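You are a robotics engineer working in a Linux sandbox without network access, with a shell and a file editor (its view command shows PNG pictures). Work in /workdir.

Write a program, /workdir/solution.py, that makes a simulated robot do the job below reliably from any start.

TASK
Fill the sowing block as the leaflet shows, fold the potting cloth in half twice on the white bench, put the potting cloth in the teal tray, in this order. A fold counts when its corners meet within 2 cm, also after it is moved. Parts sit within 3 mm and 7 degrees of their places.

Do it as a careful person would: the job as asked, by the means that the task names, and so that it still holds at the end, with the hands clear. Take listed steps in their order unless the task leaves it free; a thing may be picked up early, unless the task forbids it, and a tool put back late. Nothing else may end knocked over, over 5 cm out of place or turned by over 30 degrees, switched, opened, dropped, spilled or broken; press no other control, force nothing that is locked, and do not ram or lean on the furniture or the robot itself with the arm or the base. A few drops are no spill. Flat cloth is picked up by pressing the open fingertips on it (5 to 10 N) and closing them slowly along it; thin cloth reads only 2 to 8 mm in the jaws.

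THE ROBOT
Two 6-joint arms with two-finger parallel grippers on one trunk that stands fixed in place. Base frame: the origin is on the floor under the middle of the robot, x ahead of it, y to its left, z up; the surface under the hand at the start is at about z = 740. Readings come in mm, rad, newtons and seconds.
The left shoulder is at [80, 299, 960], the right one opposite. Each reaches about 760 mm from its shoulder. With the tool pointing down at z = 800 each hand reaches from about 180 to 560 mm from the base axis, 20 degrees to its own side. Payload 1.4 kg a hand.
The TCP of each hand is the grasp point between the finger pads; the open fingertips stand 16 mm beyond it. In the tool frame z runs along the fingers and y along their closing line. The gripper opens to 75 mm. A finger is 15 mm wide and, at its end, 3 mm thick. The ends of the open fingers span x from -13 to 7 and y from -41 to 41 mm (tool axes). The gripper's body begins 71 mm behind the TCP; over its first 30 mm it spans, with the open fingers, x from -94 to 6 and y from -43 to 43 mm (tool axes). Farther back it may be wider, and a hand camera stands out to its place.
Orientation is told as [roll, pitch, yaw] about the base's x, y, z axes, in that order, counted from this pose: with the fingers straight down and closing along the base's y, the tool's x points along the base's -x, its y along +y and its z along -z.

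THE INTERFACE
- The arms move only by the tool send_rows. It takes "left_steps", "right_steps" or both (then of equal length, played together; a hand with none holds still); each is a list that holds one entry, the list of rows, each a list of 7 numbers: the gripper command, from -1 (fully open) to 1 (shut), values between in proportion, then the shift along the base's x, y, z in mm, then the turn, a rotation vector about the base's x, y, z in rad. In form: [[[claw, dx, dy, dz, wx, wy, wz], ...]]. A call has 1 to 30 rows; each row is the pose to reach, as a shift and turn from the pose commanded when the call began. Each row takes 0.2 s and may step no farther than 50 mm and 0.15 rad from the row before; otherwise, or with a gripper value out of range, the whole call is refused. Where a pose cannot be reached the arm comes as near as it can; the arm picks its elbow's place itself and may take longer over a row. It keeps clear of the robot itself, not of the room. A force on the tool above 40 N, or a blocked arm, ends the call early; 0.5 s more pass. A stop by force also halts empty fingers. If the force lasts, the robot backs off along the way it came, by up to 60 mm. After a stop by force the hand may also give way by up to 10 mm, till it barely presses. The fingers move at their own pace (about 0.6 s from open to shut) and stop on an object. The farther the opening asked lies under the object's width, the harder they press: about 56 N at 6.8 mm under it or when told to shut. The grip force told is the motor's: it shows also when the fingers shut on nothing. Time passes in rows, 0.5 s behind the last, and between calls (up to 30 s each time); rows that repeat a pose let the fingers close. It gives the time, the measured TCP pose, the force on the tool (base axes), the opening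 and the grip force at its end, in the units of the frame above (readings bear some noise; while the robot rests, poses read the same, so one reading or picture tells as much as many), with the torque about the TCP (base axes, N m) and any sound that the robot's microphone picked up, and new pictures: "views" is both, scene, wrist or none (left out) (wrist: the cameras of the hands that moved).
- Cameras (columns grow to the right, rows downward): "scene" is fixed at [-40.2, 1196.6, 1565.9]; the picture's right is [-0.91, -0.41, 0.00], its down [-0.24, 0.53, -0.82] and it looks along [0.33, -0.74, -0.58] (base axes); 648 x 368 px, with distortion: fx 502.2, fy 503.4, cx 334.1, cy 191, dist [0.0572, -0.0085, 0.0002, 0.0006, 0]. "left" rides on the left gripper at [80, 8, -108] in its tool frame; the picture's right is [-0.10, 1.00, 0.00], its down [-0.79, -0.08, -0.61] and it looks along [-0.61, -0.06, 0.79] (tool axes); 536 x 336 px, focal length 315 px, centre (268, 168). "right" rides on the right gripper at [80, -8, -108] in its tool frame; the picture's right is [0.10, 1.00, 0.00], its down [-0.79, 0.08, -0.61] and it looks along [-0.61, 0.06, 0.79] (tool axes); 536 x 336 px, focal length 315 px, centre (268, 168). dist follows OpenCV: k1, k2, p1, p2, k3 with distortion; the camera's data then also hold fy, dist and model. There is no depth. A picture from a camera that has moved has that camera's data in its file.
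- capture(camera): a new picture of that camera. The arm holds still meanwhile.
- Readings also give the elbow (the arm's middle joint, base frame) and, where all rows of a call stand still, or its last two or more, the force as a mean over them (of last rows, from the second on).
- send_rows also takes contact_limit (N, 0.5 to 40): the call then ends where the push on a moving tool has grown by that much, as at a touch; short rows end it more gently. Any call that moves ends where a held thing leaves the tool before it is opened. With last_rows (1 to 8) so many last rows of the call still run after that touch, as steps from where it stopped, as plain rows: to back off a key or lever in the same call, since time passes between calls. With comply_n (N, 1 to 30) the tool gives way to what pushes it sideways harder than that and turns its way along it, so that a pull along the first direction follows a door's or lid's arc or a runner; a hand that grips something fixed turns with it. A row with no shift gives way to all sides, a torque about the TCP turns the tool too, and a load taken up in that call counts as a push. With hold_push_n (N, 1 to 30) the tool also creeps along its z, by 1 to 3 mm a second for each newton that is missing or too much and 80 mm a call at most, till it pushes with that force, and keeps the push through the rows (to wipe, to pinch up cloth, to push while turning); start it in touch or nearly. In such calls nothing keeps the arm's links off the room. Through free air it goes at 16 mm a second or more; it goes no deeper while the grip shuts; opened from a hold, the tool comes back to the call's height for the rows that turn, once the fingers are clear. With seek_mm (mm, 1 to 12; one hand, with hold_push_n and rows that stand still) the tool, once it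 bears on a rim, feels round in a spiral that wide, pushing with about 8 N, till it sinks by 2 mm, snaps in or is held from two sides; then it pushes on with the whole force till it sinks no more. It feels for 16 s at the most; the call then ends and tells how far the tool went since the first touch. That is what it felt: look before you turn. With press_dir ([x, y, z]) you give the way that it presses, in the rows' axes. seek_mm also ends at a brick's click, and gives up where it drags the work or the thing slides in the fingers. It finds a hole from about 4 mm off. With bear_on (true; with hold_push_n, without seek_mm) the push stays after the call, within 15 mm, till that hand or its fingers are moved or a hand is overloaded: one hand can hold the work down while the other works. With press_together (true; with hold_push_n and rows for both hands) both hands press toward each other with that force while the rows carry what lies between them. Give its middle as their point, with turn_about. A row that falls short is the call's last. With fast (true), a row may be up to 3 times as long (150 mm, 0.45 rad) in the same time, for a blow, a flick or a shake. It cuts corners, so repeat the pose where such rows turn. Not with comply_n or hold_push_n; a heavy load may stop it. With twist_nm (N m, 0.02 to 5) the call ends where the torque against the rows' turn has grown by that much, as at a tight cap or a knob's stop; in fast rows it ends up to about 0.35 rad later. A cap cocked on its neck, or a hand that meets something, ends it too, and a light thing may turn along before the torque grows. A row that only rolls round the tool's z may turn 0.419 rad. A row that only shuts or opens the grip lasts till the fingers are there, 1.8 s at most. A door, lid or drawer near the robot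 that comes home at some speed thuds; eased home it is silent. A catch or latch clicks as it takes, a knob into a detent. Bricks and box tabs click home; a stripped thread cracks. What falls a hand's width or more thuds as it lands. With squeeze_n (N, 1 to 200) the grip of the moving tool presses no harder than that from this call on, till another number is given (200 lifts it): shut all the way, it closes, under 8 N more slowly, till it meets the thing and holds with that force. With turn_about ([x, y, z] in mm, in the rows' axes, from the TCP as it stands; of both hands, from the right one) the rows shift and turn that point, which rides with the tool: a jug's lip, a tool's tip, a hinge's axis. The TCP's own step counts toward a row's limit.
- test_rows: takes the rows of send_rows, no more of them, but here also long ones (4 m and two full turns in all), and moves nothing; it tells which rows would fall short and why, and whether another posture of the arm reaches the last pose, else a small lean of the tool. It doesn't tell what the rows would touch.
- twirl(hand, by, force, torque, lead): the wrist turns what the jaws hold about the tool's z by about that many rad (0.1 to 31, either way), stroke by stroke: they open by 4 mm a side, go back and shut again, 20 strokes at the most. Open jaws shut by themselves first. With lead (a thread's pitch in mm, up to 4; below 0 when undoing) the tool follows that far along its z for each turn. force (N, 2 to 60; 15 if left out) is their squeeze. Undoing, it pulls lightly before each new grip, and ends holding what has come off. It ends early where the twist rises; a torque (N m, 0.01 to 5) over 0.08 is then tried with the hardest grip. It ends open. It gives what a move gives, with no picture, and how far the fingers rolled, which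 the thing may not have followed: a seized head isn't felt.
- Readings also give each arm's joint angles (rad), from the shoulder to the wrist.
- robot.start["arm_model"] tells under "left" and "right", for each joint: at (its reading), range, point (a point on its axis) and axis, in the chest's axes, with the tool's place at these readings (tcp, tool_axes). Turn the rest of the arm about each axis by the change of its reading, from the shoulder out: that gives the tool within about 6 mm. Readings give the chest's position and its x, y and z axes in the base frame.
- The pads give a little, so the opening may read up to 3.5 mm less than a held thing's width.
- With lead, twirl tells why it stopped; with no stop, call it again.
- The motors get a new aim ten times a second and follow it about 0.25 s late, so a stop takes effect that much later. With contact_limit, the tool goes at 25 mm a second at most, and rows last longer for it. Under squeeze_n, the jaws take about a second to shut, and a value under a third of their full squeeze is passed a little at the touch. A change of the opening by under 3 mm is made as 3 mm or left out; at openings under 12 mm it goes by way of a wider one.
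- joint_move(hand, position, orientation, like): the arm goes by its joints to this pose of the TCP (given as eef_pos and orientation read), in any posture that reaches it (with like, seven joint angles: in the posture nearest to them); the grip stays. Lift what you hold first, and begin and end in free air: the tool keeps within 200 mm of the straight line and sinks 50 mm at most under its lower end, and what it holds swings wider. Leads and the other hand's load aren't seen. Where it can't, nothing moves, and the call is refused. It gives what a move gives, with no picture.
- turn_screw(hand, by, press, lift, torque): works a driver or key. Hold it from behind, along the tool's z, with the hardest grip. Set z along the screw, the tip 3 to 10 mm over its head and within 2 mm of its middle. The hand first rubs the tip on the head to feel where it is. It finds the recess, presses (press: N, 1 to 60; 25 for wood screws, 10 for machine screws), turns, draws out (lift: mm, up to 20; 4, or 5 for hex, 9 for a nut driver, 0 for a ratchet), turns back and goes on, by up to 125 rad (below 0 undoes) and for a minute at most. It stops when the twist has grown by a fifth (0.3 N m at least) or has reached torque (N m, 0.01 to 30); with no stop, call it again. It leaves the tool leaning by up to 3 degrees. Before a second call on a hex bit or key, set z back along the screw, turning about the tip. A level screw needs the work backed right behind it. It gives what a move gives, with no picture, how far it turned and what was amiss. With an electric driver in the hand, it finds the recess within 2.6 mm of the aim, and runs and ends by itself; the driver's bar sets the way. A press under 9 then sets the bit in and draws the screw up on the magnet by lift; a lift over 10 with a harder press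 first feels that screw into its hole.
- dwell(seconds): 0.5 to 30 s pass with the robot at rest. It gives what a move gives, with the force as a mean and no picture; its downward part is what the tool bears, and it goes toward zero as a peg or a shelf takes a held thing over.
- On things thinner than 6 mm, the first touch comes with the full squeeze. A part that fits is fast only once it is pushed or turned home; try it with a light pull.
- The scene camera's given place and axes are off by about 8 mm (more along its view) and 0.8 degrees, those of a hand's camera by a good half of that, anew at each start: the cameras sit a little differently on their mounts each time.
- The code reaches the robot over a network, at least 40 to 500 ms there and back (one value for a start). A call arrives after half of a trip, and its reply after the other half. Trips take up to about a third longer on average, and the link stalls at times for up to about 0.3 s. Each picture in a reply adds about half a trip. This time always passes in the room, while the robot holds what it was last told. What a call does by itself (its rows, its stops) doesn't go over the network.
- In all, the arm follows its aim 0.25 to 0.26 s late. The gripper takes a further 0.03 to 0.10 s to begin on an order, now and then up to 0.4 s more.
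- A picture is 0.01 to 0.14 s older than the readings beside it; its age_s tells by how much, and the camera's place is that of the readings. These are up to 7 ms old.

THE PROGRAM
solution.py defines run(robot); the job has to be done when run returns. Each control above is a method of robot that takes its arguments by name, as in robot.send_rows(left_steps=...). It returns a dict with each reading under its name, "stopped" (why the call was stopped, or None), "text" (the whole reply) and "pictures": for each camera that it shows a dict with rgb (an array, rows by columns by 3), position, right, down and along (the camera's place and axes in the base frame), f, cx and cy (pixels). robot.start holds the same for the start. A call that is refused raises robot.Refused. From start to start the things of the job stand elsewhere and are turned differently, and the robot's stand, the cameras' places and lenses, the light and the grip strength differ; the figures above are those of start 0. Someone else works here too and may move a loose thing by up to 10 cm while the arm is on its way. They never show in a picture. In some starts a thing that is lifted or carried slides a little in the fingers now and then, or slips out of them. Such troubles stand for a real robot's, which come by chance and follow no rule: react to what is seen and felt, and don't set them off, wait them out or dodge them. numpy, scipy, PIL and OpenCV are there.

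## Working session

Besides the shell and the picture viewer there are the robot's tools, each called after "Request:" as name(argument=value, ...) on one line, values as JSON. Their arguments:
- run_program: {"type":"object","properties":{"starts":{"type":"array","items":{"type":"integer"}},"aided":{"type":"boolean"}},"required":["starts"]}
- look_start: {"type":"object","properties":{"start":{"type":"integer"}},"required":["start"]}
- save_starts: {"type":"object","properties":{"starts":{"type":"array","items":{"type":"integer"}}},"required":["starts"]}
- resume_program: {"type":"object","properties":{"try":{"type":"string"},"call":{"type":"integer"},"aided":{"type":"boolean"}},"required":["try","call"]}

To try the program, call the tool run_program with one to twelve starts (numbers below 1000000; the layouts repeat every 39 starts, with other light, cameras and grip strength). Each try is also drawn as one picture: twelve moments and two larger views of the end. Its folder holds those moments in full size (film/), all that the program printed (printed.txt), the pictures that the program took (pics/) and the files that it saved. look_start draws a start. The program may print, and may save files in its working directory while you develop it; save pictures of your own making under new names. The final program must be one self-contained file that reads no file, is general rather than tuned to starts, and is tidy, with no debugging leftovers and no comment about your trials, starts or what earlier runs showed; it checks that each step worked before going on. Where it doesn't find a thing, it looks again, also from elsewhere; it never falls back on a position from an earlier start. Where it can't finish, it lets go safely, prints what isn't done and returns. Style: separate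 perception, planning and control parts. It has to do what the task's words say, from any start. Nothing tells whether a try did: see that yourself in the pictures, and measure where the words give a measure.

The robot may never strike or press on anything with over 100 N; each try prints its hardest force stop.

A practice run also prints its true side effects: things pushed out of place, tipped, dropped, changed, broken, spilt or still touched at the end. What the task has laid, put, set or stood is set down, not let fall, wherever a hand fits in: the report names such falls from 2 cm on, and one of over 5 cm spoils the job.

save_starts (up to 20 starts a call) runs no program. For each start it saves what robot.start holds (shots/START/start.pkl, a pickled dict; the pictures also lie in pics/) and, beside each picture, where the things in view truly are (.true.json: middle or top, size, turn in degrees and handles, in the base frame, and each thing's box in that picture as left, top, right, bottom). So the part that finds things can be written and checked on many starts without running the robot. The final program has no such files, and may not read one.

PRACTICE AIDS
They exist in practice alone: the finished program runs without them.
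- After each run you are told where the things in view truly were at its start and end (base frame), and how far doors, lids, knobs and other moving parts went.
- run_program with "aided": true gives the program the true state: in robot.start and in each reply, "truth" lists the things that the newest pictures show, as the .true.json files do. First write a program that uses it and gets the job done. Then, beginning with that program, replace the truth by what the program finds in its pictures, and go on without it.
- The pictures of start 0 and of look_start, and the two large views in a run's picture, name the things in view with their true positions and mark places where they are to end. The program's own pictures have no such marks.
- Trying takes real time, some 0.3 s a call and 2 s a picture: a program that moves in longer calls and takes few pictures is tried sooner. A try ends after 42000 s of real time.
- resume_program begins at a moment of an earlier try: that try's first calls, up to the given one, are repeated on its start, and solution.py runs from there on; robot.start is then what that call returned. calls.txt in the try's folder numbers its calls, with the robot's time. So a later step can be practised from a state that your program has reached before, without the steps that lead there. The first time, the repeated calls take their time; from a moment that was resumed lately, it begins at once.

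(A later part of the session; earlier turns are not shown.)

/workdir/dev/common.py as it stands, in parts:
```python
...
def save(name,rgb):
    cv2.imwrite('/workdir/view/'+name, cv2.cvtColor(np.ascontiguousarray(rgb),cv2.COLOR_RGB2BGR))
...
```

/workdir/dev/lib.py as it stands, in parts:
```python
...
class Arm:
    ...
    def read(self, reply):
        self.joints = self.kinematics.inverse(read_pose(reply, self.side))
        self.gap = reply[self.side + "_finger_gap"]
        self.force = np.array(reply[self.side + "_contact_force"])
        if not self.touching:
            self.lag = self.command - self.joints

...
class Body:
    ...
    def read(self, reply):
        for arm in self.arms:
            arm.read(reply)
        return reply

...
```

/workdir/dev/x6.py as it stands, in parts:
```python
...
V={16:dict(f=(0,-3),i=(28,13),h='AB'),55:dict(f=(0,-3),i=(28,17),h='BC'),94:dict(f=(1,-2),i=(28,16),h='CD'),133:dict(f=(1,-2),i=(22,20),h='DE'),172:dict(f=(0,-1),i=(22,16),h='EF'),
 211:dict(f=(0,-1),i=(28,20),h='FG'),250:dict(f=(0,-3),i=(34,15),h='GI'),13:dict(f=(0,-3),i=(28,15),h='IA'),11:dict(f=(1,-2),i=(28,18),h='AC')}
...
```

View /workdir/view/a.png

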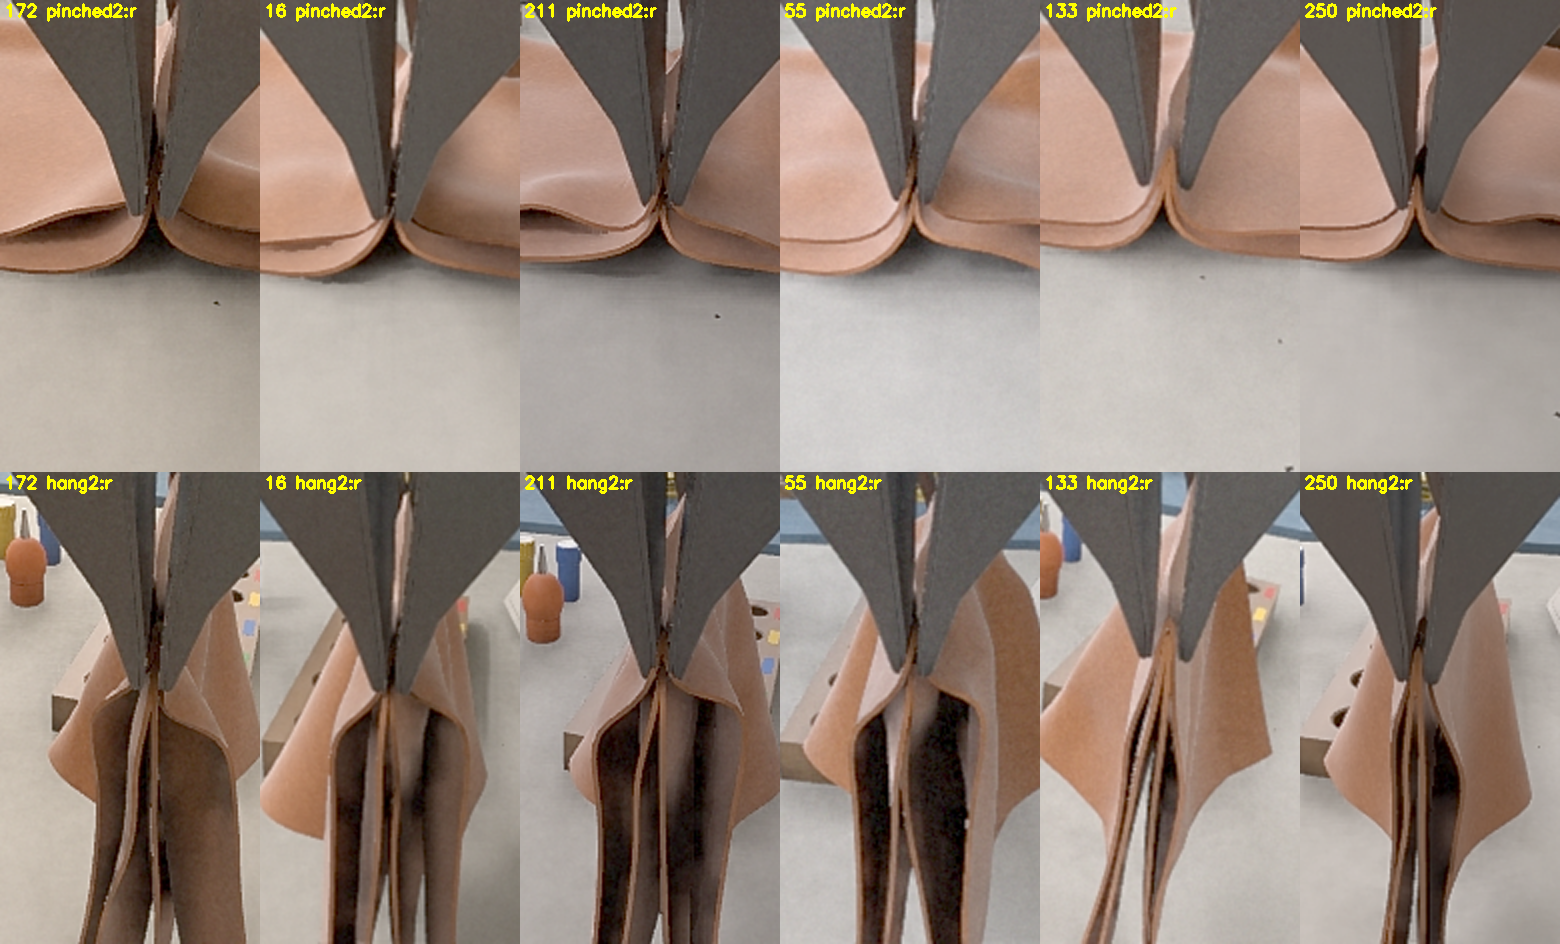

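```bash
cd /workdir/runs; python -c "import mujoco" 2>&1 | tail -1; which gcc cc g++ clang; python -c "import numba" 2>&1 | tail -1; for r in 033 035 036 037 040; do d=$(ls -d ${r}_start* | head -1); echo "#### $r"; n=$(grep -n '^V *=' $d/solution.py | tail -1 | cut -d: -f1); if [ -n "$n" ]; then sed -n "$n,\$p" $d/solution.py | head -22 | cut -c1-260; else tail -14 $d/solution.py | cut -c1-260; fi; for e in ${r}_start*; do echo -n "${e#*start}: "; grep -h 'RESULT' $e/log.txt | cut -c1-70 | tr '\n' ';'; echo; done; done
```

```text
ModuleNotFoundError: No module named 'numba'
#### 033
V={6:dict(y=-70),16:dict(y=-80,inset=(32,40),gaps=(45,56)),13:dict(y=-40,inset=(20,32),gaps=(32,48),first='L'),None:dict(y=-80,thick=4,maxlean=20),12:dict(y=-95,thick=2,first='L')}
def run(robot):
    x=X(robot); v=dict(V.get(x.W.number,V[None])); say(v); y=v.pop('y'); edge=x.robot.T['white bench']['top'][0]-345; X1=max(edge+35,285); L,R=x.L,x.R
    try:
        c,ex,ey=frame_of(x.shot('start')); to=np.array([max(edge+175,390),y,741]); C=spin(x,c-ex*40,-heading(ex),to-[40,0,0],along=20*DEG); c,ex,ey=frame_of(C)
        lift_fold(x,'1',c,ex,132,(48,48),171,12,[X1,y]); x.release([x.L,x.R]); C=x.shot('fold1',x.R); c,ex,ey=frame_of(C); say('RESULT1',np.round([(C[0]-C[3])@ex,(C[0]-C[3])@ey,(C[1]-C[2])@ex,(C[1]-C[2])@ey]))
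        for k in range(2):
            C=spin(x,c-ex*84,90*DEG-heading(ex),np.array([max(edge+165,380),y,741]),along=10*DEG-30*DEG*(k==0),press=10); c,ex,ey=frame_of(C); say('RESULT spin',pairs(C),round(heading(ex)/DEG))
            if abs(heading(ex)-90*DEG)<7*DEG: break
        x.shot('strip',R,quiet=True); C=edge_fold(x,'2',c,-ey,162,[max(X1,310),y],**v); say('RESULT2 held',spread(C))
        x.release([L,R]); C=x.shot('fold2',L,R); say('RESULT2',spread(C)); x.overview('over',C.mean(0)-[80,80,0])
    except Exception: say('FAILED',traceback.format_exc()[-300:]); x.shot('end',x.R)
11: [92 163s] RESULT1 [ 4.  6. -1.  5.];[106 195s] RESULT spin [7. 6.] 54;[122 221s] RESULT spin [8. 5.] 77;[174 306s] RESULT2 held 237.0;[180 313s] RESULT2 238.0;
12: [47 64s] RESULT1 [ 3.  6. -1.  6.];[62 92s] RESULT spin [7. 7.] 71;[78 114s] RESULT spin [7. 6.] 79;[131 189s] RESULT2 held 314.0;[137 198s] RESULT2 315.0;
13: [48 83s] RESULT1 [ 4.  5. -1.  5.];[64 119s] RESULT spin [7. 5.] 75;[80 147s] RESULT spin [7. 5.] 81;[132 240s] RESULT2 held 103.0;[138 253s] RESULT2 104.0;
16: [52 70s] RESULT1 [ 3.  7. -1.  7.];[68 99s] RESULT spin [7. 7.] 72;[83 120s] RESULT spin [8. 6.] 86;[135 191s] RESULT2 held 193.0;[141 201s] RESULT2 194.0;
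6: [48 73s] RESULT1 [ 1.  5. -0.  3.];[65 104s] RESULT spin [7. 4.] 78;[78 124s] RESULT spin [8. 4.] 87;[130 196s] RESULT2 held 248.0;[136 201s] RESULT2 251.0;
#### 035
V={16:dict(shift=9.5),55:dict(shift=-9.5),94:dict(swap=1,g1=66),133:dict(swap=1,g1=66,shut=12),172:dict(swap=1,g1=74,squeeze=6),211:dict(swap=1,g1=48)}
def run(robot):
    x=X(robot); v=dict(V[number(x)]); say(v); y=-85; edge=x.robot.T['white bench']['top'][0]-345; X1=max(edge+35,285); L,R=x.L,x.R; swap=v.get('swap',0); A,B=(162,171) if swap else (171,162)
    try:
        x.roll=swap; to=np.array([400,-95,741]); c,ex,ey=frame_of(x.shot('start'))
        for k in range(3):
            C=spin(x,c,-heading(ex),to,along=20*DEG+heading(ex)/2); c,ex,ey=frame_of(C)
            if abs(heading(ex))<6*DEG: break
        x.shut=v.get('shut',0); x.opts={'squeeze_n':v['squeeze']} if 'squeeze' in v else {}
        lift_fold(x,'1',c,ex,B-30,(v.get('g1',48),)*2,A,12,[X1,y]); x.release([x.L,x.R],30); C=x.shot('fold1',x.R); c,ex,ey=frame_of(C); say('RESULT1',np.round([(C[0]-C[3])@ex,(C[0]-C[3])@ey,(C[1]-C[2])@ex,(C[1]-C[2])@ey]))
        x.shut=0; x.opts={'squeeze_n':200} if 'squeeze' in v else {}
        for k in range(2):
            C=spin(x,c-ex*(A/2-2),90*DEG-heading(ex),np.array([max(edge+165,380),y,741]),along=10*DEG-30*DEG*(k==0),press=10); c,ex,ey=frame_of(C); say('RESULT spin',pairs(C),round(heading(ex)/DEG))
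            if abs(heading(ex)-90*DEG)<7*DEG: break
        C=lift_fold(x,'2',c-ex*(A/2-6)-ey*v.get('shift',0),-ey,55,(48,48),B,28,[max(X1,310),y]); say('RESULT2 held',spread(C))
        x.release([L,R]); C=x.shot('fold2',L,R); say('RESULT2',spread(C)); x.overview('over',C.mean(0)-[80,80,0])
    except Exception: say('FAILED',traceback.format_exc()[-300:]); x.shot('end',x.R)
133: [113 204s] RESULT1 [-275.   39. -195.  -77.];[128 236s] RESULT spin [314. 138.] 9;[139 258s] RESULT spin [312. 116.] 32;
16: [45 58s] RESULT1 [ 1.  7. -0.  6.];[57 82s] RESULT spin [7. 7.] 67;[68 98s] RESULT spin [8. 6.] 85;[95 137s] RESULT2 held 232.0;[101 143s] RESULT2 231.0;
172: [108 235s] RESULT1 [-317.  -63. -268.   61.];[119 262s] RESULT spin [307.  70.] 9;[131 284s] RESULT spin [304.  69.] 32;
211: 
55: [86 142s] RESULT1 [ 4.  6. -1.  6.];[98 167s] RESULT spin [7. 6.] 66;[108 182s] RESULT spin [7. 6.] 84;[134 222s] RESULT2 held 89.0;[140 227s] RESULT2 90.0;
94: 
#### 036
V={16:dict(seq=25,gaps=(66,66)),55:dict(seq=45,gaps=(66,66)),94:dict(roll=14,gaps=(48,56)),133:dict(roll=14,gaps=(66,66)),172:dict(force=28,gaps=(75,75),rate=4),211:dict(arch=8,gaps=(66,66))}
def run(robot):
    x=X(robot); v=dict(V[number(x)]); say(v); y=-85; edge=x.robot.T['white bench']['top'][0]-345; X1=max(edge+35,285); L,R=x.L,x.R
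    def res(C): c,ex,ey=frame_of(C); say('RESULT1',np.round([(C[0]-C[3])@ex,(C[0]-C[3])@ey,(C[1]-C[2])@ex,(C[1]-C[2])@ey]),round(heading(ex)/DEG)); return c,ex,ey
    try:
        c,ex,ey=frame_of(x.shot('start')); lift_fold(x,'1',c,ex,132,(48,48),171,12,[X1,y]); x.release([x.L,x.R]); c,ex,ey=res(x.shot('fold1',x.R))
        roll=v.pop('roll',0); arch=v.pop('arch',0); v.setdefault('force',15)
        if roll: e=edge_at(x,R,c-ex*165,-ex,750); say('  tube at',165+e); c,ex,ey=res(roll_tube(x,c-ex*(165+e-22),-ex,roll))
        if arch: c,ex,ey=res(squeeze_in(x,c-ex*84,ex,70,arch))
        for k in range(2):
            c,ex,ey=res(spin(x,c-ex*84,90*DEG-heading(ex),np.array([max(edge+165,380),y,741]),along=10*DEG-30*DEG*(k==0),press=10))
            if abs(heading(ex)-90*DEG)<7*DEG: break
        e=edge_at(x,L,c,ex); t=165+edge_at(x,R,c-ex*165,-ex,750); say('  open edge',e,'tube',t); a=e-(9 if roll else 22); b=-t+30
        C=lift_fold(x,'2',c+ex*(a+b)/2,-ey,(a-b)/2,v.pop('gaps'),162,28,[max(X1,310),y],**v); say('RESULT2 held',spread(C))
        x.release([L,R]); C=x.shot('fold2',L,R); say('RESULT2',spread(C)); x.overview('over',C.mean(0)-[80,80,0])
    except Exception: say('FAILED',traceback.format_exc()[-300:]); x.shot('end',x.R)
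133: [32 52s] RESULT1 [ 3.  7. -1.  7.] 0;[45 79s] RESULT1 [ 7. 10.  5.  4.] 0;[55 98s] RESULT1 [ 7. 10.  5.  5.] 65;[65 115s] RESULT1 [ 8. 11.  6.  5.] 84;[97 178s] RESULT2 held 57.0;[103 185s] RESULT2 56.0;
16: [33 44s] RESULT1 [ 3.  7. -1.  6.] -1;[45 68s] RESULT1 [ 2.  7. -1.  6.] 72;[57 83s] RESULT1 [ 2.  7. -0.  6.] 85;[96 157s] RESULT2 held 29.0;[102 162s] RESULT2 28.0;
172: [32 50s] RESULT1 [3. 7. 0. 6.] 0;[44 77s] RESULT1 [ 3.  7. -0.  5.] 67;[57 97s] RESULT1 [ 3.  6. -1.  6.] 85;[88 165s] RESULT2 held 40.0;[94 172s] RESULT2 39.0;
211: [33 42s] RESULT1 [ 2.  6. -1.  6.] -1;[44 57s] RESULT1 [ 2.  7. -1.  6.] -1;[55 79s] RESULT1 [ 2.  7. -1.  6.] 69;[66 94s] RESULT1 [ 3.  7. -1.  6.] 87;[99 152s] RESULT2 held 40.0;[105 157s] RESULT2 40.0;
55: [31 48s] RESULT1 [ 3.  7. -1.  6.] -1;[43 74s] RESULT1 [ 2.  7. -1.  6.] 69;[53 88s] RESULT1 [ 3.  7. -1.  6.] 86;[96 166s] RESULT2 held 50.0;[102 172s] RESULT2 56.0;
94: [30 40s] RESULT1 [ 3.  6. -1.  6.] 0;[42 61s] RESULT1 [ 6. 11.  6.  5.] -1;[55 80s] RESULT1 [ 8. 13.  6.  4.] 60;[67 96s] RESULT1 [ 8. 12.  5.  5.] 82;[101 156s] RESULT2 held 22.0;[107 162s] RESULT2 22.0;
#### 037
V={16:dict(),55:dict(spin=-1),94:dict(xe=505,gaps=(48,48),tin=20),133:dict(gaps=(44,56),bin=7,force=12),172:dict(gaps=(52,60),tin=24),211:dict(spin=-1,xe=505)}
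def run(robot):
    x=X(robot); v=dict(V[number(x)]); say(v); y=-85; edge=x.robot.T['white bench']['top'][0]-345; X1=max(edge+35,285); L,R=x.L,x.R; s=v.pop('spin',1)
    def res(C): c,ex,ey=frame_of(C); say('RESULT1',np.round([(C[0]-C[3])@ex,(C[0]-C[3])@ey,(C[1]-C[2])@ex,(C[1]-C[2])@ey]),round(heading(ex)/DEG)); return c,ex,ey
    try:
        c,ex,ey=frame_of(x.shot('start')); c=c-ey*7; fold(x,'1',[c+ey*132,c-ey*132],(48,48),171,12,[v.pop('xe',455),y],way=1); x.release([x.L,x.R]); c,ex,ey=res(x.shot('fold1',x.R))
        v.setdefault('force',15); mid=np.array([max(edge+165,380),y,741])
        for k in range(2):
            c,ex,ey=res(spin(x,c+ex*84,s*90*DEG-heading(ex),mid,along=10*DEG-(30*DEG if s>0 else -50*DEG)*(k==0),press=10))
            if abs(heading(ex)-s*90*DEG)<7*DEG: break
        e=edge_at(x,R if s>0 else L,c,-ex); t=165+edge_at(x,L if s>0 else R,c+ex*165,ex,750); say('  open edge',e,'tube',t)
        g=[c-ex*(e-v.pop('bin',10)),c+ex*(t-v.pop('tin',30))-ey*6]; gaps=v.pop('gaps',(48,56))
        C=fold(x,'2',g[::-s],gaps[::-s],162,28,[max(X1,310),y],**v)
        x.release([L,R]); C=x.shot('fold2',L,R); say('RESULT2',spread(C)); x.overview('over',C.mean(0)-[80,-80*s,0])
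    except Exception: say('FAILED',traceback.format_exc()[-300:]); x.shot('end',x.R)
133: [34 51s] RESULT1 [-11.   5.  -2.   3.] 0;[49 83s] RESULT1 [-11.   4.  -1.   3.] 37;[60 103s] RESULT1 [-12.   2.  -1.   6.] 64;[103 181s] RESULT2 44.0;
16: [36 44s] RESULT1 [-10.   4.  -3.   3.] 0;[49 69s] RESULT1 [-11.   4.  -3.   3.] 41;[60 85s] RESULT1 [-14.   4.  -3.   3.] 66;[103 151s] RESULT2 36.0;
172: [35 55s] RESULT1 [-9.  6. -5.  5.] 0;[47 82s] RESULT1 [-10.   6.  -4.   6.] 48;[58 101s] RESULT1 [-14.   4.  -5.   6.] 67;[101 174s] RESULT2 35.0;
211: [38 44s] RESULT1 [-16.   4.  -6.   3.] -1;[53 68s] RESULT1 [-15.   4.  -7.   4.] -50;[66 85s] RESULT1 [-14.  -1.  -8.  11.] -58;[109 146s] RESULT2 137.0;
55: [34 48s] RESULT1 [-11.   4.  -3.   3.] 0;[46 71s] RESULT1 [-3. -4. -7. 13.] -33;[58 89s] RESULT1 [ 16. -17. -16.  40.] -54;[103 162s] RESULT2 97.0;
94: [33 40s] RESULT1 [-11.   5.  -3.   4.] 0;[50 70s] RESULT1 [-11.   4.  -3.   3.] 60;[62 86s] RESULT1 [-11.   4.  -3.   4.] 80;[107 146s] RESULT2 29.0;
#### 040
V={16:dict(),55:dict(lo=-4),94:dict(lo=-8,shift=2),6:dict(lo=-4,shift=-2),12:dict(),13:dict(lo=-4)}
def run(robot):
    x,F=setup(robot); v=dict(V[number(x)]); say(v); L,R=x.L,x.R
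    try:
        c,ex,ey=drag_near(x,F); lo=v.pop('lo',0); x.n='1'
        cloth=frame_at(c-ey*4+ex*lo/2,heading(ex)-lo/260); f,s=first_fold(F.site,F.rigs,cloth); say('plan',round(s,1),fmt(f.values)); F.carry_out(f,12); C=x.shot('fold1',R)
        c,ex,ey=frame_of(C); say('RESULT1',np.round([(C[0]-C[3])@ex,(C[0]-C[3])@ey,(C[1]-C[2])@ex,(C[1]-C[2])@ey]),round(heading(ex)/DEG))
        ey=unit(flat(C)[3]-flat(C)[2]); ex=np.cross(ey,UP); strip=frame_at(c+ex*84,heading(-ex)); look_around(x,apply(strip,border_of([-110,-185],[110,185])))
        e=edge_at(x,R,c,-ex); t=165+edge_at(x,R,c+ex*165,ex,750); say('  open edge',e,'tube',t); x.n='2'
        g,s=second_fold(F.site,F.rigs,frame_at(c+ex*84,heading(ex)+np.pi),np.array([c+ex*(t-26)+ey*v.pop('shift',0),c-ex*(e-10)])); say('plan',round(s,1),fmt(g.values)); F.carry_out(g,15)
        C=x.shot('fold2',R); rel('2',C,g.values[2]); look_around(x,C.mean(0)*[1,1,0]+[-75,0,741]+border_of([-110,-110],[110,110]))
    except Exception: say('FAILED',traceback.format_exc()[-300:]); x.shot('end',x.R)
12: [62 85s] RESULT1 [-14.   7. -11.   6.] 87;
13: [58 111s] RESULT1 [ -7.  15. -23.  13.] 90;[105 213s] RESULT 2 110.0 -13,-39 -15,-43 38,53 -11,29;
16: [51 79s] RESULT1 [-20.  10.  -9.   9.] 80;[104 170s] RESULT 2 33.0 -3,-16 0,13 3,16 0,-13;
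55: [49 81s] RESULT1 [ -2.  15. -17.  14.] 81;[99 166s] RESULT 2 40.0 -7,-1 0,-12 23,10 -16,3;
6: [50 78s] RESULT1 [ -6.  14. -23.  12.] 76;[102 166s] RESULT 2 94.0 -16,-42 -10,-35 27,42 0,35;
94: [51 81s] RESULT1 [ 36.  32. -10.  32.] 82;[100 159s] RESULT 2 39.0 -8,16 -4,0 22,2 -10,-18;which: no gcc in (/usr/local/sbin:/usr/local/bin:/usr/sbin:/usr/bin:/sbin:/bin)
which: no cc in (/usr/local/sbin:/usr/local/bin:/usr/sbin:/usr/bin:/sbin:/bin)
which: no g++ in (/usr/local/sbin:/usr/local/bin:/usr/sbin:/usr/bin:/sbin:/bin)
which: no clang in (/usr/local/sbin:/usr/local/bin:/usr/sbin:/usr/bin:/sbin:/bin)
```

```bash
mkdir -p /workdir/toy && cd /workdir/toy && cat > toy.py <<'E'
"""My own toy model of the cloth and two grippers (mm outside, m inside)."""
import os; os.environ['OMP_NUM_THREADS']='1'; os.environ['OPENBLAS_NUM_THREADS']='1'
import numpy as np, mujoco, time, cv2, pickle
from scipy.spatial.transform import Rotation as Ro
D=np.pi/180
def R(a,t): return Ro.from_rotvec(np.eye(3)[a]*t).as_matrix()
NX,NY=19,19
def rest():
    u,v=np.meshgrid(np.linspace(-1,1,NX),np.linspace(-1,1,NY),indexing='ij')
    return np.stack([171.5*u+.7*v+6*np.cos(v*np.pi/2)**2,162*v-4*u-7*np.cos(u*np.pi/2)**2,0*u+1],-1).reshape(-1,3)
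def tris(alt=0):
    T=[]
    for i in range(NX-1):
        for j in range(NY-1):
            a,b,c,d=i*NY+j,(i+1)*NY+j,(i+1)*NY+j+1,i*NY+j+1
            T+=[(a,b,d),(b,c,d)] if alt and (i+j)%2 else [(a,b,c),(a,c,d)]
    return np.array(T)
TIP=np.array([[6,0,16],[6,2.6,16],[-5.2,0,16],[-5.2,2.6,16],[-17.2,0,2.9],[6,7.2,-11.3],[-20,5,-11.3],[6,0,-11.3],[-27,0,-12]],float)-[0,0,16]
ROOT=np.array([[6,7.2,-11.3],[6,0,-11.3],[-27,0,-12],[6.4,23,-50],[6.4,24,-70],[6,0,-70],[-65,0,-70]],float)-[0,0,16]
S=lambda a:' '.join('%g'%v for v in np.ravel(a))
class Toy:
    def __init__(s,young=3e4,mass=.03,mu_c=.8,mu_b=.4,mu_p=1.2,dt=.002,alt=0,solver='CG',iters=60,mid='disable',ref=.004):
        s.T=tris(alt); s.P0=rest(); hands=acts=eq=''
        for h in 'LR':
            fing=''.join(f'<body><joint name="{h}f{k}" type="slide" axis="0 {sg} 0" damping="60" armature=".3"/><geom type="mesh" mesh="tip{k}" mass=".03" class="p"/><geom type="mesh" mesh="root{k}" mass=".03" class="p"/></body>' for k,sg in enumerate((1,-1)))
            js=''.join(f'<joint name="{h}{k}" type="{t}" axis="{a}" damping="{d}" armature="{m}"/>' for k,(t,a,d,m) in enumerate([('slide',a,120,1) for a in('1 0 0','0 1 0','0 0 1')]+[('hinge',a,1,.01) for a in('0 0 1','0 -1 0','0 0 1','0 -1 0')]))
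            hands+=f'<body name="{h}" gravcomp="1">{js}<inertial pos="0 0 0" mass=".1" diaginertia=".001 .001 .001"/><body quat="0 0 1 0">{fing}</body></body>'
            acts+=''.join(f'<position joint="{h}{k}" kp="{3000 if k<3 else 40}"/>' for k in range(7))+''.join(f'<position joint="{h}f{k}" kp="16000" forcerange="-56 56"/>' for k in range(2))
        xml=f'''<mujoco><size memory="200M"/><option timestep="{dt}" solver="{solver}" iterations="{iters}" tolerance="1e-7" integrator="implicitfast" jacobian="sparse" cone="elliptic" impratio="5" viscosity="0"><flag midphase="{mid}"/></option>
<default><default class="p"><geom contype="2" conaffinity="1" priority="2" friction="{mu_p}" solref="{ref} 1" solimp=".99 .999 .001"/></default></default>
<asset>{''.join(f'<mesh name="{n}{k}" vertex="{S(V*[1,sg,1]/1e3)}"/>' for n,V in(('tip',TIP),('root',ROOT)) for k,sg in enumerate((1,-1)))}</asset>
<worldbody><geom type="plane" size="2 2 .1" contype="1" conaffinity="1" priority="3" friction="{mu_b}" solref="{ref} 1" solimp=".99 .999 .001"/>{hands}
<flexcomp name="c" type="direct" dim="2" radius=".001" mass="{mass}" point="{S(s.P0/1e3)}" element="{S(s.T)}"><contact contype="1" conaffinity="1" selfcollide="auto" internal="false" condim="3" friction="{mu_c}" solref="{ref} 1" solimp=".99 .999 .001"/>
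<edge equality="true" solref="{ref} 1" solimp=".95 .99 .001"/><elasticity young="{young}" poisson="0" thickness="2e-3" elastic2d="bend"/></flexcomp></worldbody><actuator>{acts}</actuator></mujoco>'''
        s.m=mujoco.MjModel.from_xml_string(xml); s.d=mujoco.MjData(s.m); s.m.dof_damping[18:]=mass/NX/NY*3
        s.c=np.array([[0,300,200,0,0,0,0,48,0],[0,-300,200,0,0,0,0,48,0]],float); s.jump(s.c); s.t=0
    # a hand: x y z head lean yaw tilt gap force
    def q(s,c):
        o=[]
        for x,y,z,a,b,g,t,gap,f in c:
            A=R(2,a*D)@R(1,-b*D)@R(2,g*D)@R(1,np.pi-t*D); low=min((A@[p,w,0])[2] for p in(-5.2,6) for w in(-4,4))
            o+=[x/1e3,y/1e3,(z-low)/1e3-f/3000,a*D,b*D,g*D,t*D,gap/2e3,gap/2e3]
        return np.array(o)
    def jump(s,c): s.c=np.array(c,float); s.d.qpos[:18]=s.d.ctrl[:]=s.q(s.c); s.d.qvel[:18]=0; mujoco.mj_forward(s.m,s.d)
    def go(s,c,T):
        c=np.array(c,float); n=max(1,int(T/.02)); a,b=s.q(s.c),s.q(c); k=int(round(.02/s.m.opt.timestep))
        for i in range(n*k):
            s.d.ctrl[:]=a+(b-a)*(i+1)/n/k; mujoco.mj_step(s.m,s.d)
        s.c=c
    def set(s,T,**k):
        c=s.c.copy()
        for n,v in k.items():
            i='x y z head lean yaw tilt gap f'.split().index(n.lstrip('d')); c[:,i]=c[:,i]*(n[0]=='d')+v
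        s.go(c,T)
    @property
    def P(s): return s.d.flexvert_xpos*1e3
    @property
    def C(s): return s.P[[NY-1,0,(NX-1)*NY,NX*NY-1]]
    @property
    def gaps(s): return np.round([s.d.qpos[7:9].sum()*1e3,s.d.qpos[16:18].sum()*1e3],1)
    def place(s,P): s.d.qpos[18:]=((P-s.P0)/1e3).ravel(); s.d.qvel[:]=0; mujoco.mj_forward(s.m,s.d)
    def draw(s,az=30,el=35,size=300,span=420,at=None,text=''):
        im=np.full((size,size,3),225,np.uint8); w=np.array([np.cos(el*D)*np.cos(az*D),np.cos(el*D)*np.sin(az*D),np.sin(el*D)]); r=np.cross([0,0,1],w); r/=np.linalg.norm(r); u=np.cross(w,r)
        at=s.P.mean(0) if at is None else np.array(at); F=[(t,0) for t in s.P[s.T]]
        for g in range(1,s.m.ngeom):
            k=s.m.geom_dataid[g]; V=s.m.mesh_vert[s.m.mesh_vertadr[k]:][:s.m.mesh_vertnum[k]]@s.d.geom_xmat[g].reshape(3,3).T*1e3+s.d.geom_xpos[g]*1e3
            F+=[(V[f],1) for f in s.m.mesh_face[s.m.mesh_faceadr[k]:][:s.m.mesh_facenum[k]]]
        for t,k in sorted(F,key=lambda f:f[0].mean(0)@(w*.3+[0,0,1] if el>20 else w)):
            n=np.cross(t[1]-t[0],t[2]-t[0]); n/=np.linalg.norm(n)+1e-9; sh=.45+.55*abs(n@(w+.5*r+.3*u))/1.16
            col=np.array([90,90,90] if k else [70,130,240] if n@w>0 else [150,200,120])*sh; p=np.int32((np.c_[(t-at)@r,-(t-at)@u]/span+.5)*size*16)
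            cv2.fillConvexPoly(im,p,col.tolist(),cv2.LINE_AA,4)
        for i,c in enumerate(s.C): cv2.circle(im,np.int32((np.r_[(c-at)@r,-(c-at)@u]/span+.5)*size).tolist(),2,[(0,0,255),(255,0,0),(255,0,255),(0,0,0)][i],-1)
        cv2.putText(im,text,(3,12),0,.45,(0,0,0),1,cv2.LINE_AA); return im
def sheet(ims,n,name='t'):
    ims=ims+[ims[0]*0]*(-len(ims)%n); cv2.imwrite(f'/workdir/view/{name}.png',np.vstack([np.hstack(ims[i:i+n]) for i in range(0,len(ims),n)]))
I=lambda a:' '.join(','.join('%d'%round(v) for v in np.atleast_1d(p)) for p in a)
spread=lambda C:np.linalg.norm(C[:,None]-C,axis=2).max()
E
cat > a1.py <<'E'
from toy import *
import sys
k=eval('dict(%s)'%(sys.argv[1] if len(sys.argv)>1 else '')); y=Toy(**k); ims=[]; t=time.time()
def show(tag,**k): print(tag,I(y.C),'top %.0f'%y.P[:,2].max(),y.gaps,'ncon',y.d.ncon,'%.0fs/%.1f'%(time.time()-t,y.d.time),flush=True); ims.append(y.draw(text=tag,**k))
y.jump([[0,126,5,0,0,-90,12,48,0],[0,-134,5,0,0,90,12,48,0]]); y.set(.2,z=2,f=12); y.set(.1); show('pressed')
y.set(1,gap=-2); y.set(.2,f=0); show('pinched',az=70)
y.set(1,z=192); y.set(.2); show('hang',az=70)
sheet(ims,4)
E
timeout 500 python a1.py
```

```text
Traceback (most recent call last):
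  File "/workdir/toy/a1.py", line 3, in <module>
    k=eval('dict(%s)'%(sys.argv[1] if len(sys.argv)>1 else '')); y=Toy(**k); ims=[]; t=time.time()
                                                                   ~~~^^^^^
  File "/workdir/toy/toy.py", line 35, in __init__
    s.m=mujoco.MjModel.from_xml_string(xml); s.d=mujoco.MjData(s.m); s.m.dof_damping[18:]=mass/NX/NY*3
        ~~~~~~~~~~~~~~~~~~~~~~~~~~~~~~^^^^^
ValueError: Error: more than 6 dofs in body 'L'
Element name 'L', id 1, line 4
```

```bash
cd /workdir/toy && python - <<'E'
s=open('toy.py').read()
s=s.replace('''js=''.join(f'<joint name="{h}{k}" type="{t}" axis="{a}" damping="{d}" armature="{m}"/>' for''','''js=list(f'<joint name="{h}{k}" type="{t}" axis="{a}" damping="{d}" armature="{m}"/>' for''')
s=s.replace('''hands+=f'<body name="{h}" gravcomp="1">{js}<inertial pos="0 0 0" mass=".1" diaginertia=".001 .001 .001"/><body quat="0 0 1 0">{fing}</body></body>\'''','''ine='<inertial pos="0 0 0" mass=".01" diaginertia=".001 .001 .001"/>'; hands+=f'<body name="{h}">{"".join(js[:4])}{ine}<body>{"".join(js[4:])}{ine}<body quat="0 0 1 0">{fing}</body></body></body>\'''')
open('toy.py','w').write(s)
E
timeout 500 python a1.py
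```

```text
pressed -170,166,1 -172,-158,1 170,-166,2 172,158,1 top 4 [48. 48.] ncon 59 1s/0.3
pinched -173,166,1 -173,-158,3 170,-164,1 169,159,1 top 8 [-2. -2.] ncon 50 3s/1.5
hang -172,165,1 -173,-158,4 169,-165,6 170,158,2 top 7 [-2. -2.] ncon 50 5s/2.7
```

```bash
cd /workdir/toy && python - <<'E'
s=open('toy.py').read()
a=s.index('<flexcomp'); b=s.index('<actuator>')
s=s[:a]+'''{bodies}</worldbody><deformable><flex name="c" dim="2" radius=".001" body="{' '.join(f'v{i}' for i in range(NX*NY))}" element="{S(s.T)}"><contact contype="0" conaffinity="0" selfcollide="none" internal="false"/>
<elasticity young="{young}" poisson="0" thickness="2e-3" elastic2d="bend"/></flex>{patches}</deformable><equality><flex flex="c" solref="{ref} 1" solimp=".95 .99 .001"/></equality>'''+s[b:]
s=s.replace("        xml=f'''","""        bodies=''.join(f'<body name="v{i}" pos="{S(p/1e3)}">'+''.join(f'<joint type="slide" axis="{S(a)}"/>' for a in np.eye(3))+f'<geom size=".001" mass="{mass/NX/NY}" contype="4" conaffinity="0"/></body>' for i,p in enumerate(s.P0)); patches=''
        key=(s.T//NY).min(1)//patch*100+(s.T%NY).min(1)//patch
        for k in np.unique(key):
            v,e=np.unique(s.T[key==k],return_inverse=True)
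            patches+=f'<flex name="p{k}" dim="2" radius=".001" body="{" ".join(f"v{i}" for i in v)}" element="{S(e)}"><contact contype="1" conaffinity="1" selfcollide="narrow" internal="false" condim="3" friction="{mu_c}" solref="{ref} 1" solimp=".99 .999 .001"/></flex>'
        xml=f'''""")
s=s.replace('size="2 2 .1" contype="1" conaffinity="1"','size="2 2 .1" contype="0" conaffinity="14"').replace("mid='disable'","mid='enable',patch=3").replace('<geom contype="2" conaffinity="1" priority="2"','<geom contype="2" conaffinity="1" priority="2"')
s=s.replace("def P(s): return s.d.flexvert_xpos*1e3","def P(s): return s.d.flexvert_xpos[:NX*NY]*1e3").replace("for g in range(1,s.m.ngeom):","for g in range(1,9):")
open('toy.py','w').write(s)
E
timeout 500 python a1.py
```

```text
pressed -172,167,1 -150,-147,-1 171,-166,2 175,157,2 top 87 [13.6 13.6] ncon 589 12s/0.0
pinched -171,166,1 -172,-158,1 171,-166,1 172,158,1 top 4 [-0.3 -0.2] ncon 365 132s/0.0
hang -172,162,1 -172,-162,1 170,-168,1 171,156,1 top 1 [-2. -2.] ncon 361 146s/1.0WARNING: flex 'p0' is not rigid and has no equality constraints or passive forces
Element name 'p0', id 1, line 6

WARNING: flex 'p1' is not rigid and has no equality constraints or passive forces
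Element name 'p1', id 2, line 6

WARNING: flex 'p2' is not rigid and has no equality constraints or passive forces
Element name 'p2', id 3, line 6

WARNING: flex 'p3' is not rigid and has no equality constraints or passive forces
Element name 'p3', id 4, line 6

WARNING: flex 'p4' is not rigid and has no equality constraints or passive forces
Element name 'p4', id 5, line 6

WARNING: flex 'p5' is not rigid and has no equality constraints or passive forces
Element name 'p5', id 6, line 6

WARNING: flex 'p100' is not rigid and has no equality constraints or passive forces
Element name 'p100', id 7, line 6

WARNING: flex 'p101' is not rigid and has no equality constraints or passive forces
Element name 'p101', id 8, line 6

WARNING: flex 'p102' is not rigid and has no equality constraints or passive forces
Element name 'p102', id 9, line 6

WARNING: flex 'p103' is not rigid and has no equality constraints or passive forces
Element name 'p103', id 10, line 6

WARNING: flex 'p104' is not rigid and has no equality constraints or passive forces
Element name 'p104', id 11, line 6

WARNING: flex 'p105' is not rigid and has no equality constraints or passive forces
Element name 'p105', id 12, line 6

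WARNING: flex 'p200' is not rigid and has no equality constraints or passive forces
Element name 'p200', id 13, line 6

WARNING: flex 'p201' is not rigid and has no equality constraints or passive forces
Element name 'p201', id 14, line 6

WARNING: flex 'p202' is not rigid and has no equality constraints or passive forces
Element name 'p202', id 15, line 6

WARNING: flex 'p203' is not rigid and has no equality constraints or passive forces
Element name 'p203', id 16, line 6

WARNING: flex 'p204' is not rigid and has no equality constraints or passive forces
Element name 'p204', id 17, line 6

WARNING: flex 'p205' is not rigid and has no equality constraints or passive forces
Element name 'p205', id 18, line 6

WARNING: flex 'p300' is not rigid and has no equality constraints or passive forces
Element name 'p300', id 19, line 6

WARNING: flex 'p301' is not rigid and has no equality constraints or passive forces
Element name 'p301', id 20, line 6

WARNING: flex 'p302' is not rigid and has no equality constraints or passive forces
Element name 'p302', id 21, line 6

WARNING: flex 'p303' is not rigid and has no equality constraints or passive forces
Element name 'p303', id 22, line 6

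WARNING: flex 'p304' is not rigid and has no equality constraints or passive forces
Element name 'p304', id 23, line 6

WARNING: flex 'p305' is not rigid and has no equality constraints or passive forces
Element name 'p305', id 24, line 6

WARNING: flex 'p400' is not rigid and has no equality constraints or passive forces
Element name 'p400', id 25, line 6

WARNING: flex 'p401' is not rigid and has no equality constraints or passive forces
Element name 'p401', id 26, line 6

WARNING: flex 'p402' is not rigid and has no equality constraints or passive forces
Element name 'p402', id 27, line 6

WARNING: flex 'p403' is not rigid and has no equality constraints or passive forces
Element name 'p403', id 28, line 6

WARNING: flex 'p404' is not rigid and has no equality constraints or passive forces
Element name 'p404', id 29, line 6

WARNING: flex 'p405' is not rigid and has no equality constraints or passive forces
Element name 'p405', id 30, line 6

WARNING: flex 'p500' is not rigid and has no equality constraints or passive forces
Element name 'p500', id 31, line 6

WARNING: flex 'p501' is not rigid and has no equality constraints or passive forces
Element name 'p501', id 32, line 6

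WARNING: flex 'p502' is not rigid and has no equality constraints or passive forces
Element name 'p502', id 33, line 6

WARNING: flex 'p503' is not rigid and has no equality constraints or passive forces
Element name 'p503', id 34, line 6

WARNING: flex 'p504' is not rigid and has no equality constraints or passive forces
Element name 'p504', id 35, line 6

WARNING: flex 'p505' is not rigid and has no equality constraints or passive forces
Element name 'p505', id 36, line 6

WARNING: Nan, Inf or huge value in QACC at DOF 44. The simulation is unstable. Time = 0.1960.
```

```bash
cd /workdir/toy && python - <<'E'
s=open('toy.py').read()
s=s.replace('damping="60" armature=".3"','damping="8" armature=".005"').replace('mass=".03" class','mass=".001" class').replace("('slide',a,120,1)","('slide',a,12,.01)").replace("('hinge',a,1,.01)","('hinge',a,.1,.0001)")
s=s.replace('mass=".01" diaginertia=".001 .001 .001"','mass=".001" diaginertia="1e-6 1e-6 1e-6"').replace("3000 if k<3 else 40","500 if k<3 else 5").replace('kp="16000" forcerange="-56 56"','kp="1000" forcerange="-3 3"').replace("-f/3000","-f*.08/500")
s=s.replace("D=np.pi/180\n","D=np.pi/180\nmujoco.set_mju_user_warning(lambda m:None); import warnings; warnings.simplefilter('ignore')\n")
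open('toy.py','w').write(s)
E
timeout 250 python a1.py 2>&1 | grep -v '^$\|WARN\|Element' & timeout 250 python a1.py "dt=.001,ref=.003" 2>&1 | grep -v '^$\|WARN\|Element' > o2.txt; wait; cat o2.txt
```

```text
pressed -171,166,1 -172,-158,1 171,-166,1 172,158,1 top 1 [48. 48.] ncon 367 0s/0.3
pinched -171,166,1 -173,-159,1 171,-166,1 169,156,1 top 435 [-12.3   9. ] ncon 547 73s/0.0
pressed -171,166,1 -172,-158,1 171,-166,1 172,158,1 top 1 [48. 48.] ncon 367 1s/0.3
pinched -170,160,1 -168,-152,1 171,-167,1 144,143,1 top 533 [-1.3  7.1] ncon 2168 55s/0.0
hang -90,366,1 -116,43,1 225,9,1 251,332,1 top 1 [-2. -2.] ncon 361 82s/1.1
```

```bash
cd /workdir/toy && sed -i 's/ref=.004):/ref=.004,imp=".99 .999 .001",eimp=".95 .99 .001",cone="elliptic",ratio=5,damp=3,arm=0):/; s/solimp=".99 .999 .001"/solimp="{imp}"/g; s/solimp=".95 .99 .001"/solimp="{eimp}"/; s/cone="elliptic" impratio="5"/cone="{cone}" impratio="{ratio}"/; s/mass\/NX\/NY\*3/mass\/NX\/NY*damp; s.m.dof_armature[18:]=mass\/NX\/NY*arm; mujoco.mj_setConst(s.m,s.d)/' toy.py && cat > a2.py <<'E'
from toy import *
import sys
for a in sys.argv[1:]:
    y=Toy(**eval('dict(%s)'%a)); t=time.time(); o=[]
    y.jump([[0,126,5,0,0,-90,12,48,0],[0,-134,5,0,0,90,12,48,0]]); y.set(.2,z=2,f=12); y.set(.1)
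    for g in range(43,-3,-5):
        y.set(.1,gap=g); v=np.abs(y.d.qvel[18:]).max(); o.append('%.0f/%.0f/%.1f/%d'%(y.gaps[0],y.P[:,2].max(),v,y.d.solver_niter[0]))
        if v>3 or time.time()-t>60: break
    print(a,'|',*o,'%.0fs'%(time.time()-t),flush=True)
E
(timeout 280 python a2.py 'iters=300' 'solver="Newton"' 'cone="pyramidal",ratio=1,iters=200' 2>/dev/null & timeout 280 python a2.py 'imp=".95 .99 .001",ratio=1,iters=200' 'imp=".95 .99 .001",eimp=".9 .95 .001",ratio=1,arm=3,iters=200' 'imp=".95 .99 .001",solver="Newton",cone="pyramidal",ratio=1' 2>/dev/null; wait) | grep '|'
```

```text
imp=".95 .99 .001",ratio=1,iters=200 | 43/3/0.1/28 38/6/0.1/47 34/4/0.0/42 28/2/0.0/35 23/1/0.0/23 18/1/0.0/34 13/1/0.0/14 8/1/0.0/23 4/1/0.0/15 -2/1/0.0/23 1s
imp=".95 .99 .001",eimp=".9 .95 .001",ratio=1,arm=3,iters=200 | 43/1/0.0/9 38/6/0.1/19 34/5/0.1/18 28/1/0.0/17 23/1/0.0/14 18/1/0.0/13 13/1/0.0/6 8/1/0.0/14 4/1/0.0/9 -2/1/0.0/8 1s
iters=300 | 44/9/0.2/104 39/13/0.2/103 34/14/0.0/102 29/16/0.0/104 24/17/0.0/109 19/19/0.0/116 14/20/0.0/118 9/20/0.0/146 4/21/0.1/162 2/21/0.1/300 3s
imp=".95 .99 .001",solver="Newton",cone="pyramidal",ratio=1 | 43/1/0.0/6 38/1/0.0/6 33/1/0.0/5 28/1/0.0/6 23/1/0.0/6 18/1/0.0/5 13/1/0.0/6 8/1/0.0/6 3/1/0.0/4 -2/1/0.0/3 8s
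solver="Newton" | 44/9/0.2/5 39/13/0.2/4 34/14/0.0/4 29/16/0.0/4 24/17/0.0/4 19/19/0.0/4 14/20/0.0/5 65s
cone="pyramidal",ratio=1,iters=200 | 44/1/0.0/153 39/1/0.0/149 34/1/0.0/147 29/1/0.0/126 24/1/0.0/156 18/1/0.0/158 14/1/0.0/143 8/1/0.0/146 4/1/0.0/152 -1/1/0.0/120 5s
```

```bash
cd /workdir/toy && sed -i 's/iters=60/iters=600/' toy.py && cat > ops.py <<'E'
from toy import *
import sys
class Ops(Toy):
    def start(s,verbose=1): s.ims=[]; s.t0=time.time(); s.v=verbose; s.notes=[]; return s
    def show(s,tag,**k):
        if s.v: print(tag,I(s.C),'top %.0f'%s.P[:,2].max(),s.gaps,'%.0fs/%.1f'%(time.time()-s.t0,s.d.time),flush=True)
        s.ims.append(s.draw(text=tag,**k))
    def away(s): s.jump([[0,400,300,0,0,0,0,48,0],[0,-400,300,0,0,0,0,48,0]])
    def leave(s,gap=25,hands=(0,1)):
        c=s.c.copy(); c[list(hands),7]=gap; s.go(c,.3); c=c.copy()
        for h in hands:
            x,y,z,a,b,g,t=c[h,:7]; c[h,:3]-=35*(R(2,a*D)@R(1,-b*D)@R(2,g*D)@R(1,np.pi-t*D))[:,2]
        s.go(c,.4); c=c.copy(); c[list(hands),2]+=50; s.go(c,.3); s.set(.2)
    def pinch(s,spots,gaps=(48,48),tilt=12,f=12,head=0,yaws=(-90,90),z=2):
        s.jump([[*p,30,head,0,g,t,w,0] for p,g,w,t in zip(spots,yaws,gaps,np.ones(2)*tilt)]); s.set(.3,z=z+2); s.set(.15,z=z,f=f); s.set(.1); s.set(.9,gap=-2); s.set(.15,f=0)
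    def lay(s,half,lean=20,skim=50,slope=37,zend=8,speed=160):
        hang=half-24; run=20+(hang-47)/np.tan(slope*D); e=np.r_[np.cos(s.c[0,3]*D),np.sin(s.c[0,3]*D)]
        for dx,z,l in((0,hang+10,0),(10,hang-20,.1),(skim,hang-25,.3),(run-20,22,1),(20,zend,1)):
            s.set(max(.25,np.hypot(dx,z-s.c[0,2])/speed),dx=-dx*e[0],dy=-dx*e[1],z=z,lean=lean*l)
        s.set(.1)
    def centre(s,turn=0):
        P=s.P.copy(); P[:,:2]-=(P[:,:2].max(0)+P[:,:2].min(0))/2; s.away(); s.place(P@R(2,turn*D).T); s.set(.1)
    def fold1(s,way=180,shift=(0,0),**k):
        s.pinch([[shift[0],126],[shift[1],-134]][::1 if way==0 else -1],head=way); s.set(.9,z=192); s.set(.3); s.show('hang1',az=70); s.lay(171,**k); s.leave(); s.centre(-way); s.show('strip',az=60)
if __name__=='__main__':
    y=Ops(**eval('dict(%s)'%sys.argv[1])).start(); y.fold1(); np.save(sys.argv[2],y.P); y.show('side',az=90,el=3,span=200); sheet(y.ims,4,sys.argv[2])
E
(timeout 280 python ops.py 'young=3e4' s3 2>/dev/null & timeout 280 python ops.py 'young=1e4' s1 2>/dev/null; wait); cd ../dev; dev=1; grep -h 'SHOT fold' ../runs/042_start1[13]/log.txt | cut -c1-150
```

```text
hang1 -16,165,38 -10,-160,37 18,-165,40 24,159,41 top 209 [2.5 2.4] 15s/2.8
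hang1 -6,162,36 -11,-159,37 10,-165,40 16,158,41 top 209 [2.5 2.4] 16s/2.8
strip 88,-166,2 85,151,1 42,154,1 78,-163,1 top 24 [48. 48.] 45s/6.2
side 88,-166,2 85,151,1 42,154,1 78,-163,1 top 24 [48. 48.] 45s/6.2
strip 86,-167,3 87,158,3 81,161,1 78,-162,1 top 19 [48. 48.] 49s/6.2
side 86,-167,3 87,158,3 81,161,1 78,-162,1 top 19 [48. 48.] 49s/6.2
[84 160s] SHOT fold 84 263,104,3 266,-220,2 267,-223,1 271,100,1 top 16 g 25.2 0.0
[172 341s] SHOT fold 172 453,-81,1 459,-65,6 463,-65,4 457,-69,2 top 31 g 25.2 0.0
[103 204s] SHOT fold 103 299,131,3 294,-193,2 297,-196,1 309,127,1 top 16 g 25.0 0.0
[169 338s] SHOT fold 169 448,-78,1 457,-66,5 461,-63,1 458,-66,1 top 49 g 24.7 0.0
```

```bash
cd /workdir/toy && sed -i 's/young=3e4/young=6e3/' toy.py && cat > a3.py <<'E'
from ops import *
k=eval('dict(%s)'%sys.argv[1]); y=Ops(**k).start(); y.fold1(); np.save(sys.argv[2],y.P)
P=y.P.reshape(NX,NY,3); print(I(P[[0,6,7,8,9,10,11,12,18],9]))
lo,hi=P[:,9,0].min(),P[18,9,0]
y.pinch([[lo+28,-2],[hi-15,-1]],tilt=24,f=15,head=90,z=4); y.show('pinched',az=200,el=30); y.set(.9,z=183); y.set(.3); y.show('hang',az=0,el=10); y.show('hang',az=60,el=10)
y.lay(162,lean=36); y.show('laid',az=200); y.leave(); y.centre(-90); y.show('packet',az=220,span=300); y.show('packet',az=-50,span=300); print(spread(y.C)); sheet(y.ims,4,sys.argv[2])
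E
(timeout 560 python a3.py 'young=6e3' s6 2>/dev/null > o1.txt & timeout 560 python a3.py 'young=6e3,alt=1,mu_c=.5,mu_b=.3' s6b 2>/dev/null >o2.txt; wait); cat o1.txt o2.txt
```

```text
hang1 3,156,35 -13,-159,38 13,-163,40 41,153,43 top 209 [2.5 2.4] 15s/2.8
strip 87,-164,1 87,155,3 80,157,1 41,-161,1 top 22 [48. 48.] 43s/6.2
77,-7,10 -32,0,3 -51,1,3 -69,2,9 -87,2,1 -68,2,1 -49,2,1 -30,1,1 71,-6,1
pinched 99,-139,1 91,128,3 91,130,1 47,-151,1 top 60 [10.4 17.8] 66s/7.8
hang 78,-43,59 69,46,69 68,55,59 62,-35,14 top 202 [ 2.1 10.3] 78s/9.0
hang 78,-43,59 69,46,69 68,55,59 62,-35,14 top 202 [ 2.1 10.3] 78s/9.0
laid 90,-144,5 63,-130,41 45,-120,58 69,-69,1 top 118 [2.8 6.3] 96s/11.1
packet 1,-103,1 -7,-52,5 16,-15,44 91,-11,1 top 96 [48. 48.] 103s/12.4
packet 1,-103,1 -7,-52,5 16,-15,44 91,-11,1 top 96 [48. 48.] 103s/12.4
128.84918502227174
hang1 -19,164,39 -27,-161,41 19,-166,41 28,158,42 top 209 [2.4 2.2] 16s/2.8
strip 91,-154,1 45,143,1 40,138,20 74,-111,1 top 38 [48. 48.] 41s/6.2
69,-4,6 -34,-1,3 -53,0,5 -72,1,10 -88,1,19 -81,3,2 -62,5,1 -43,6,1 46,12,1
pinched 84,-154,1 71,95,1 59,122,15 78,-141,1 top 73 [ 6.3 16.5] 56s/7.8
hang 83,-31,33 78,47,88 8,88,14 -176,-43,1 top 207 [1.7 2.2] 64s/9.0
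hang 83,-31,33 78,47,88 8,88,14 -176,-43,1 top 207 [1.7 2.2] 64s/9.0
laid 95,-112,1 76,-90,3 -30,-43,16 -136,-23,1 top 72 [2.2 2.3] 80s/11.1
packet -2,-123,1 31,-100,1 68,-8,1 97,98,1 top 63 [48. 48.] 87s/12.4
packet -2,-123,1 31,-100,1 68,-8,1 97,98,1 top 63 [48. 48.] 87s/12.4
241.90168880090013
```

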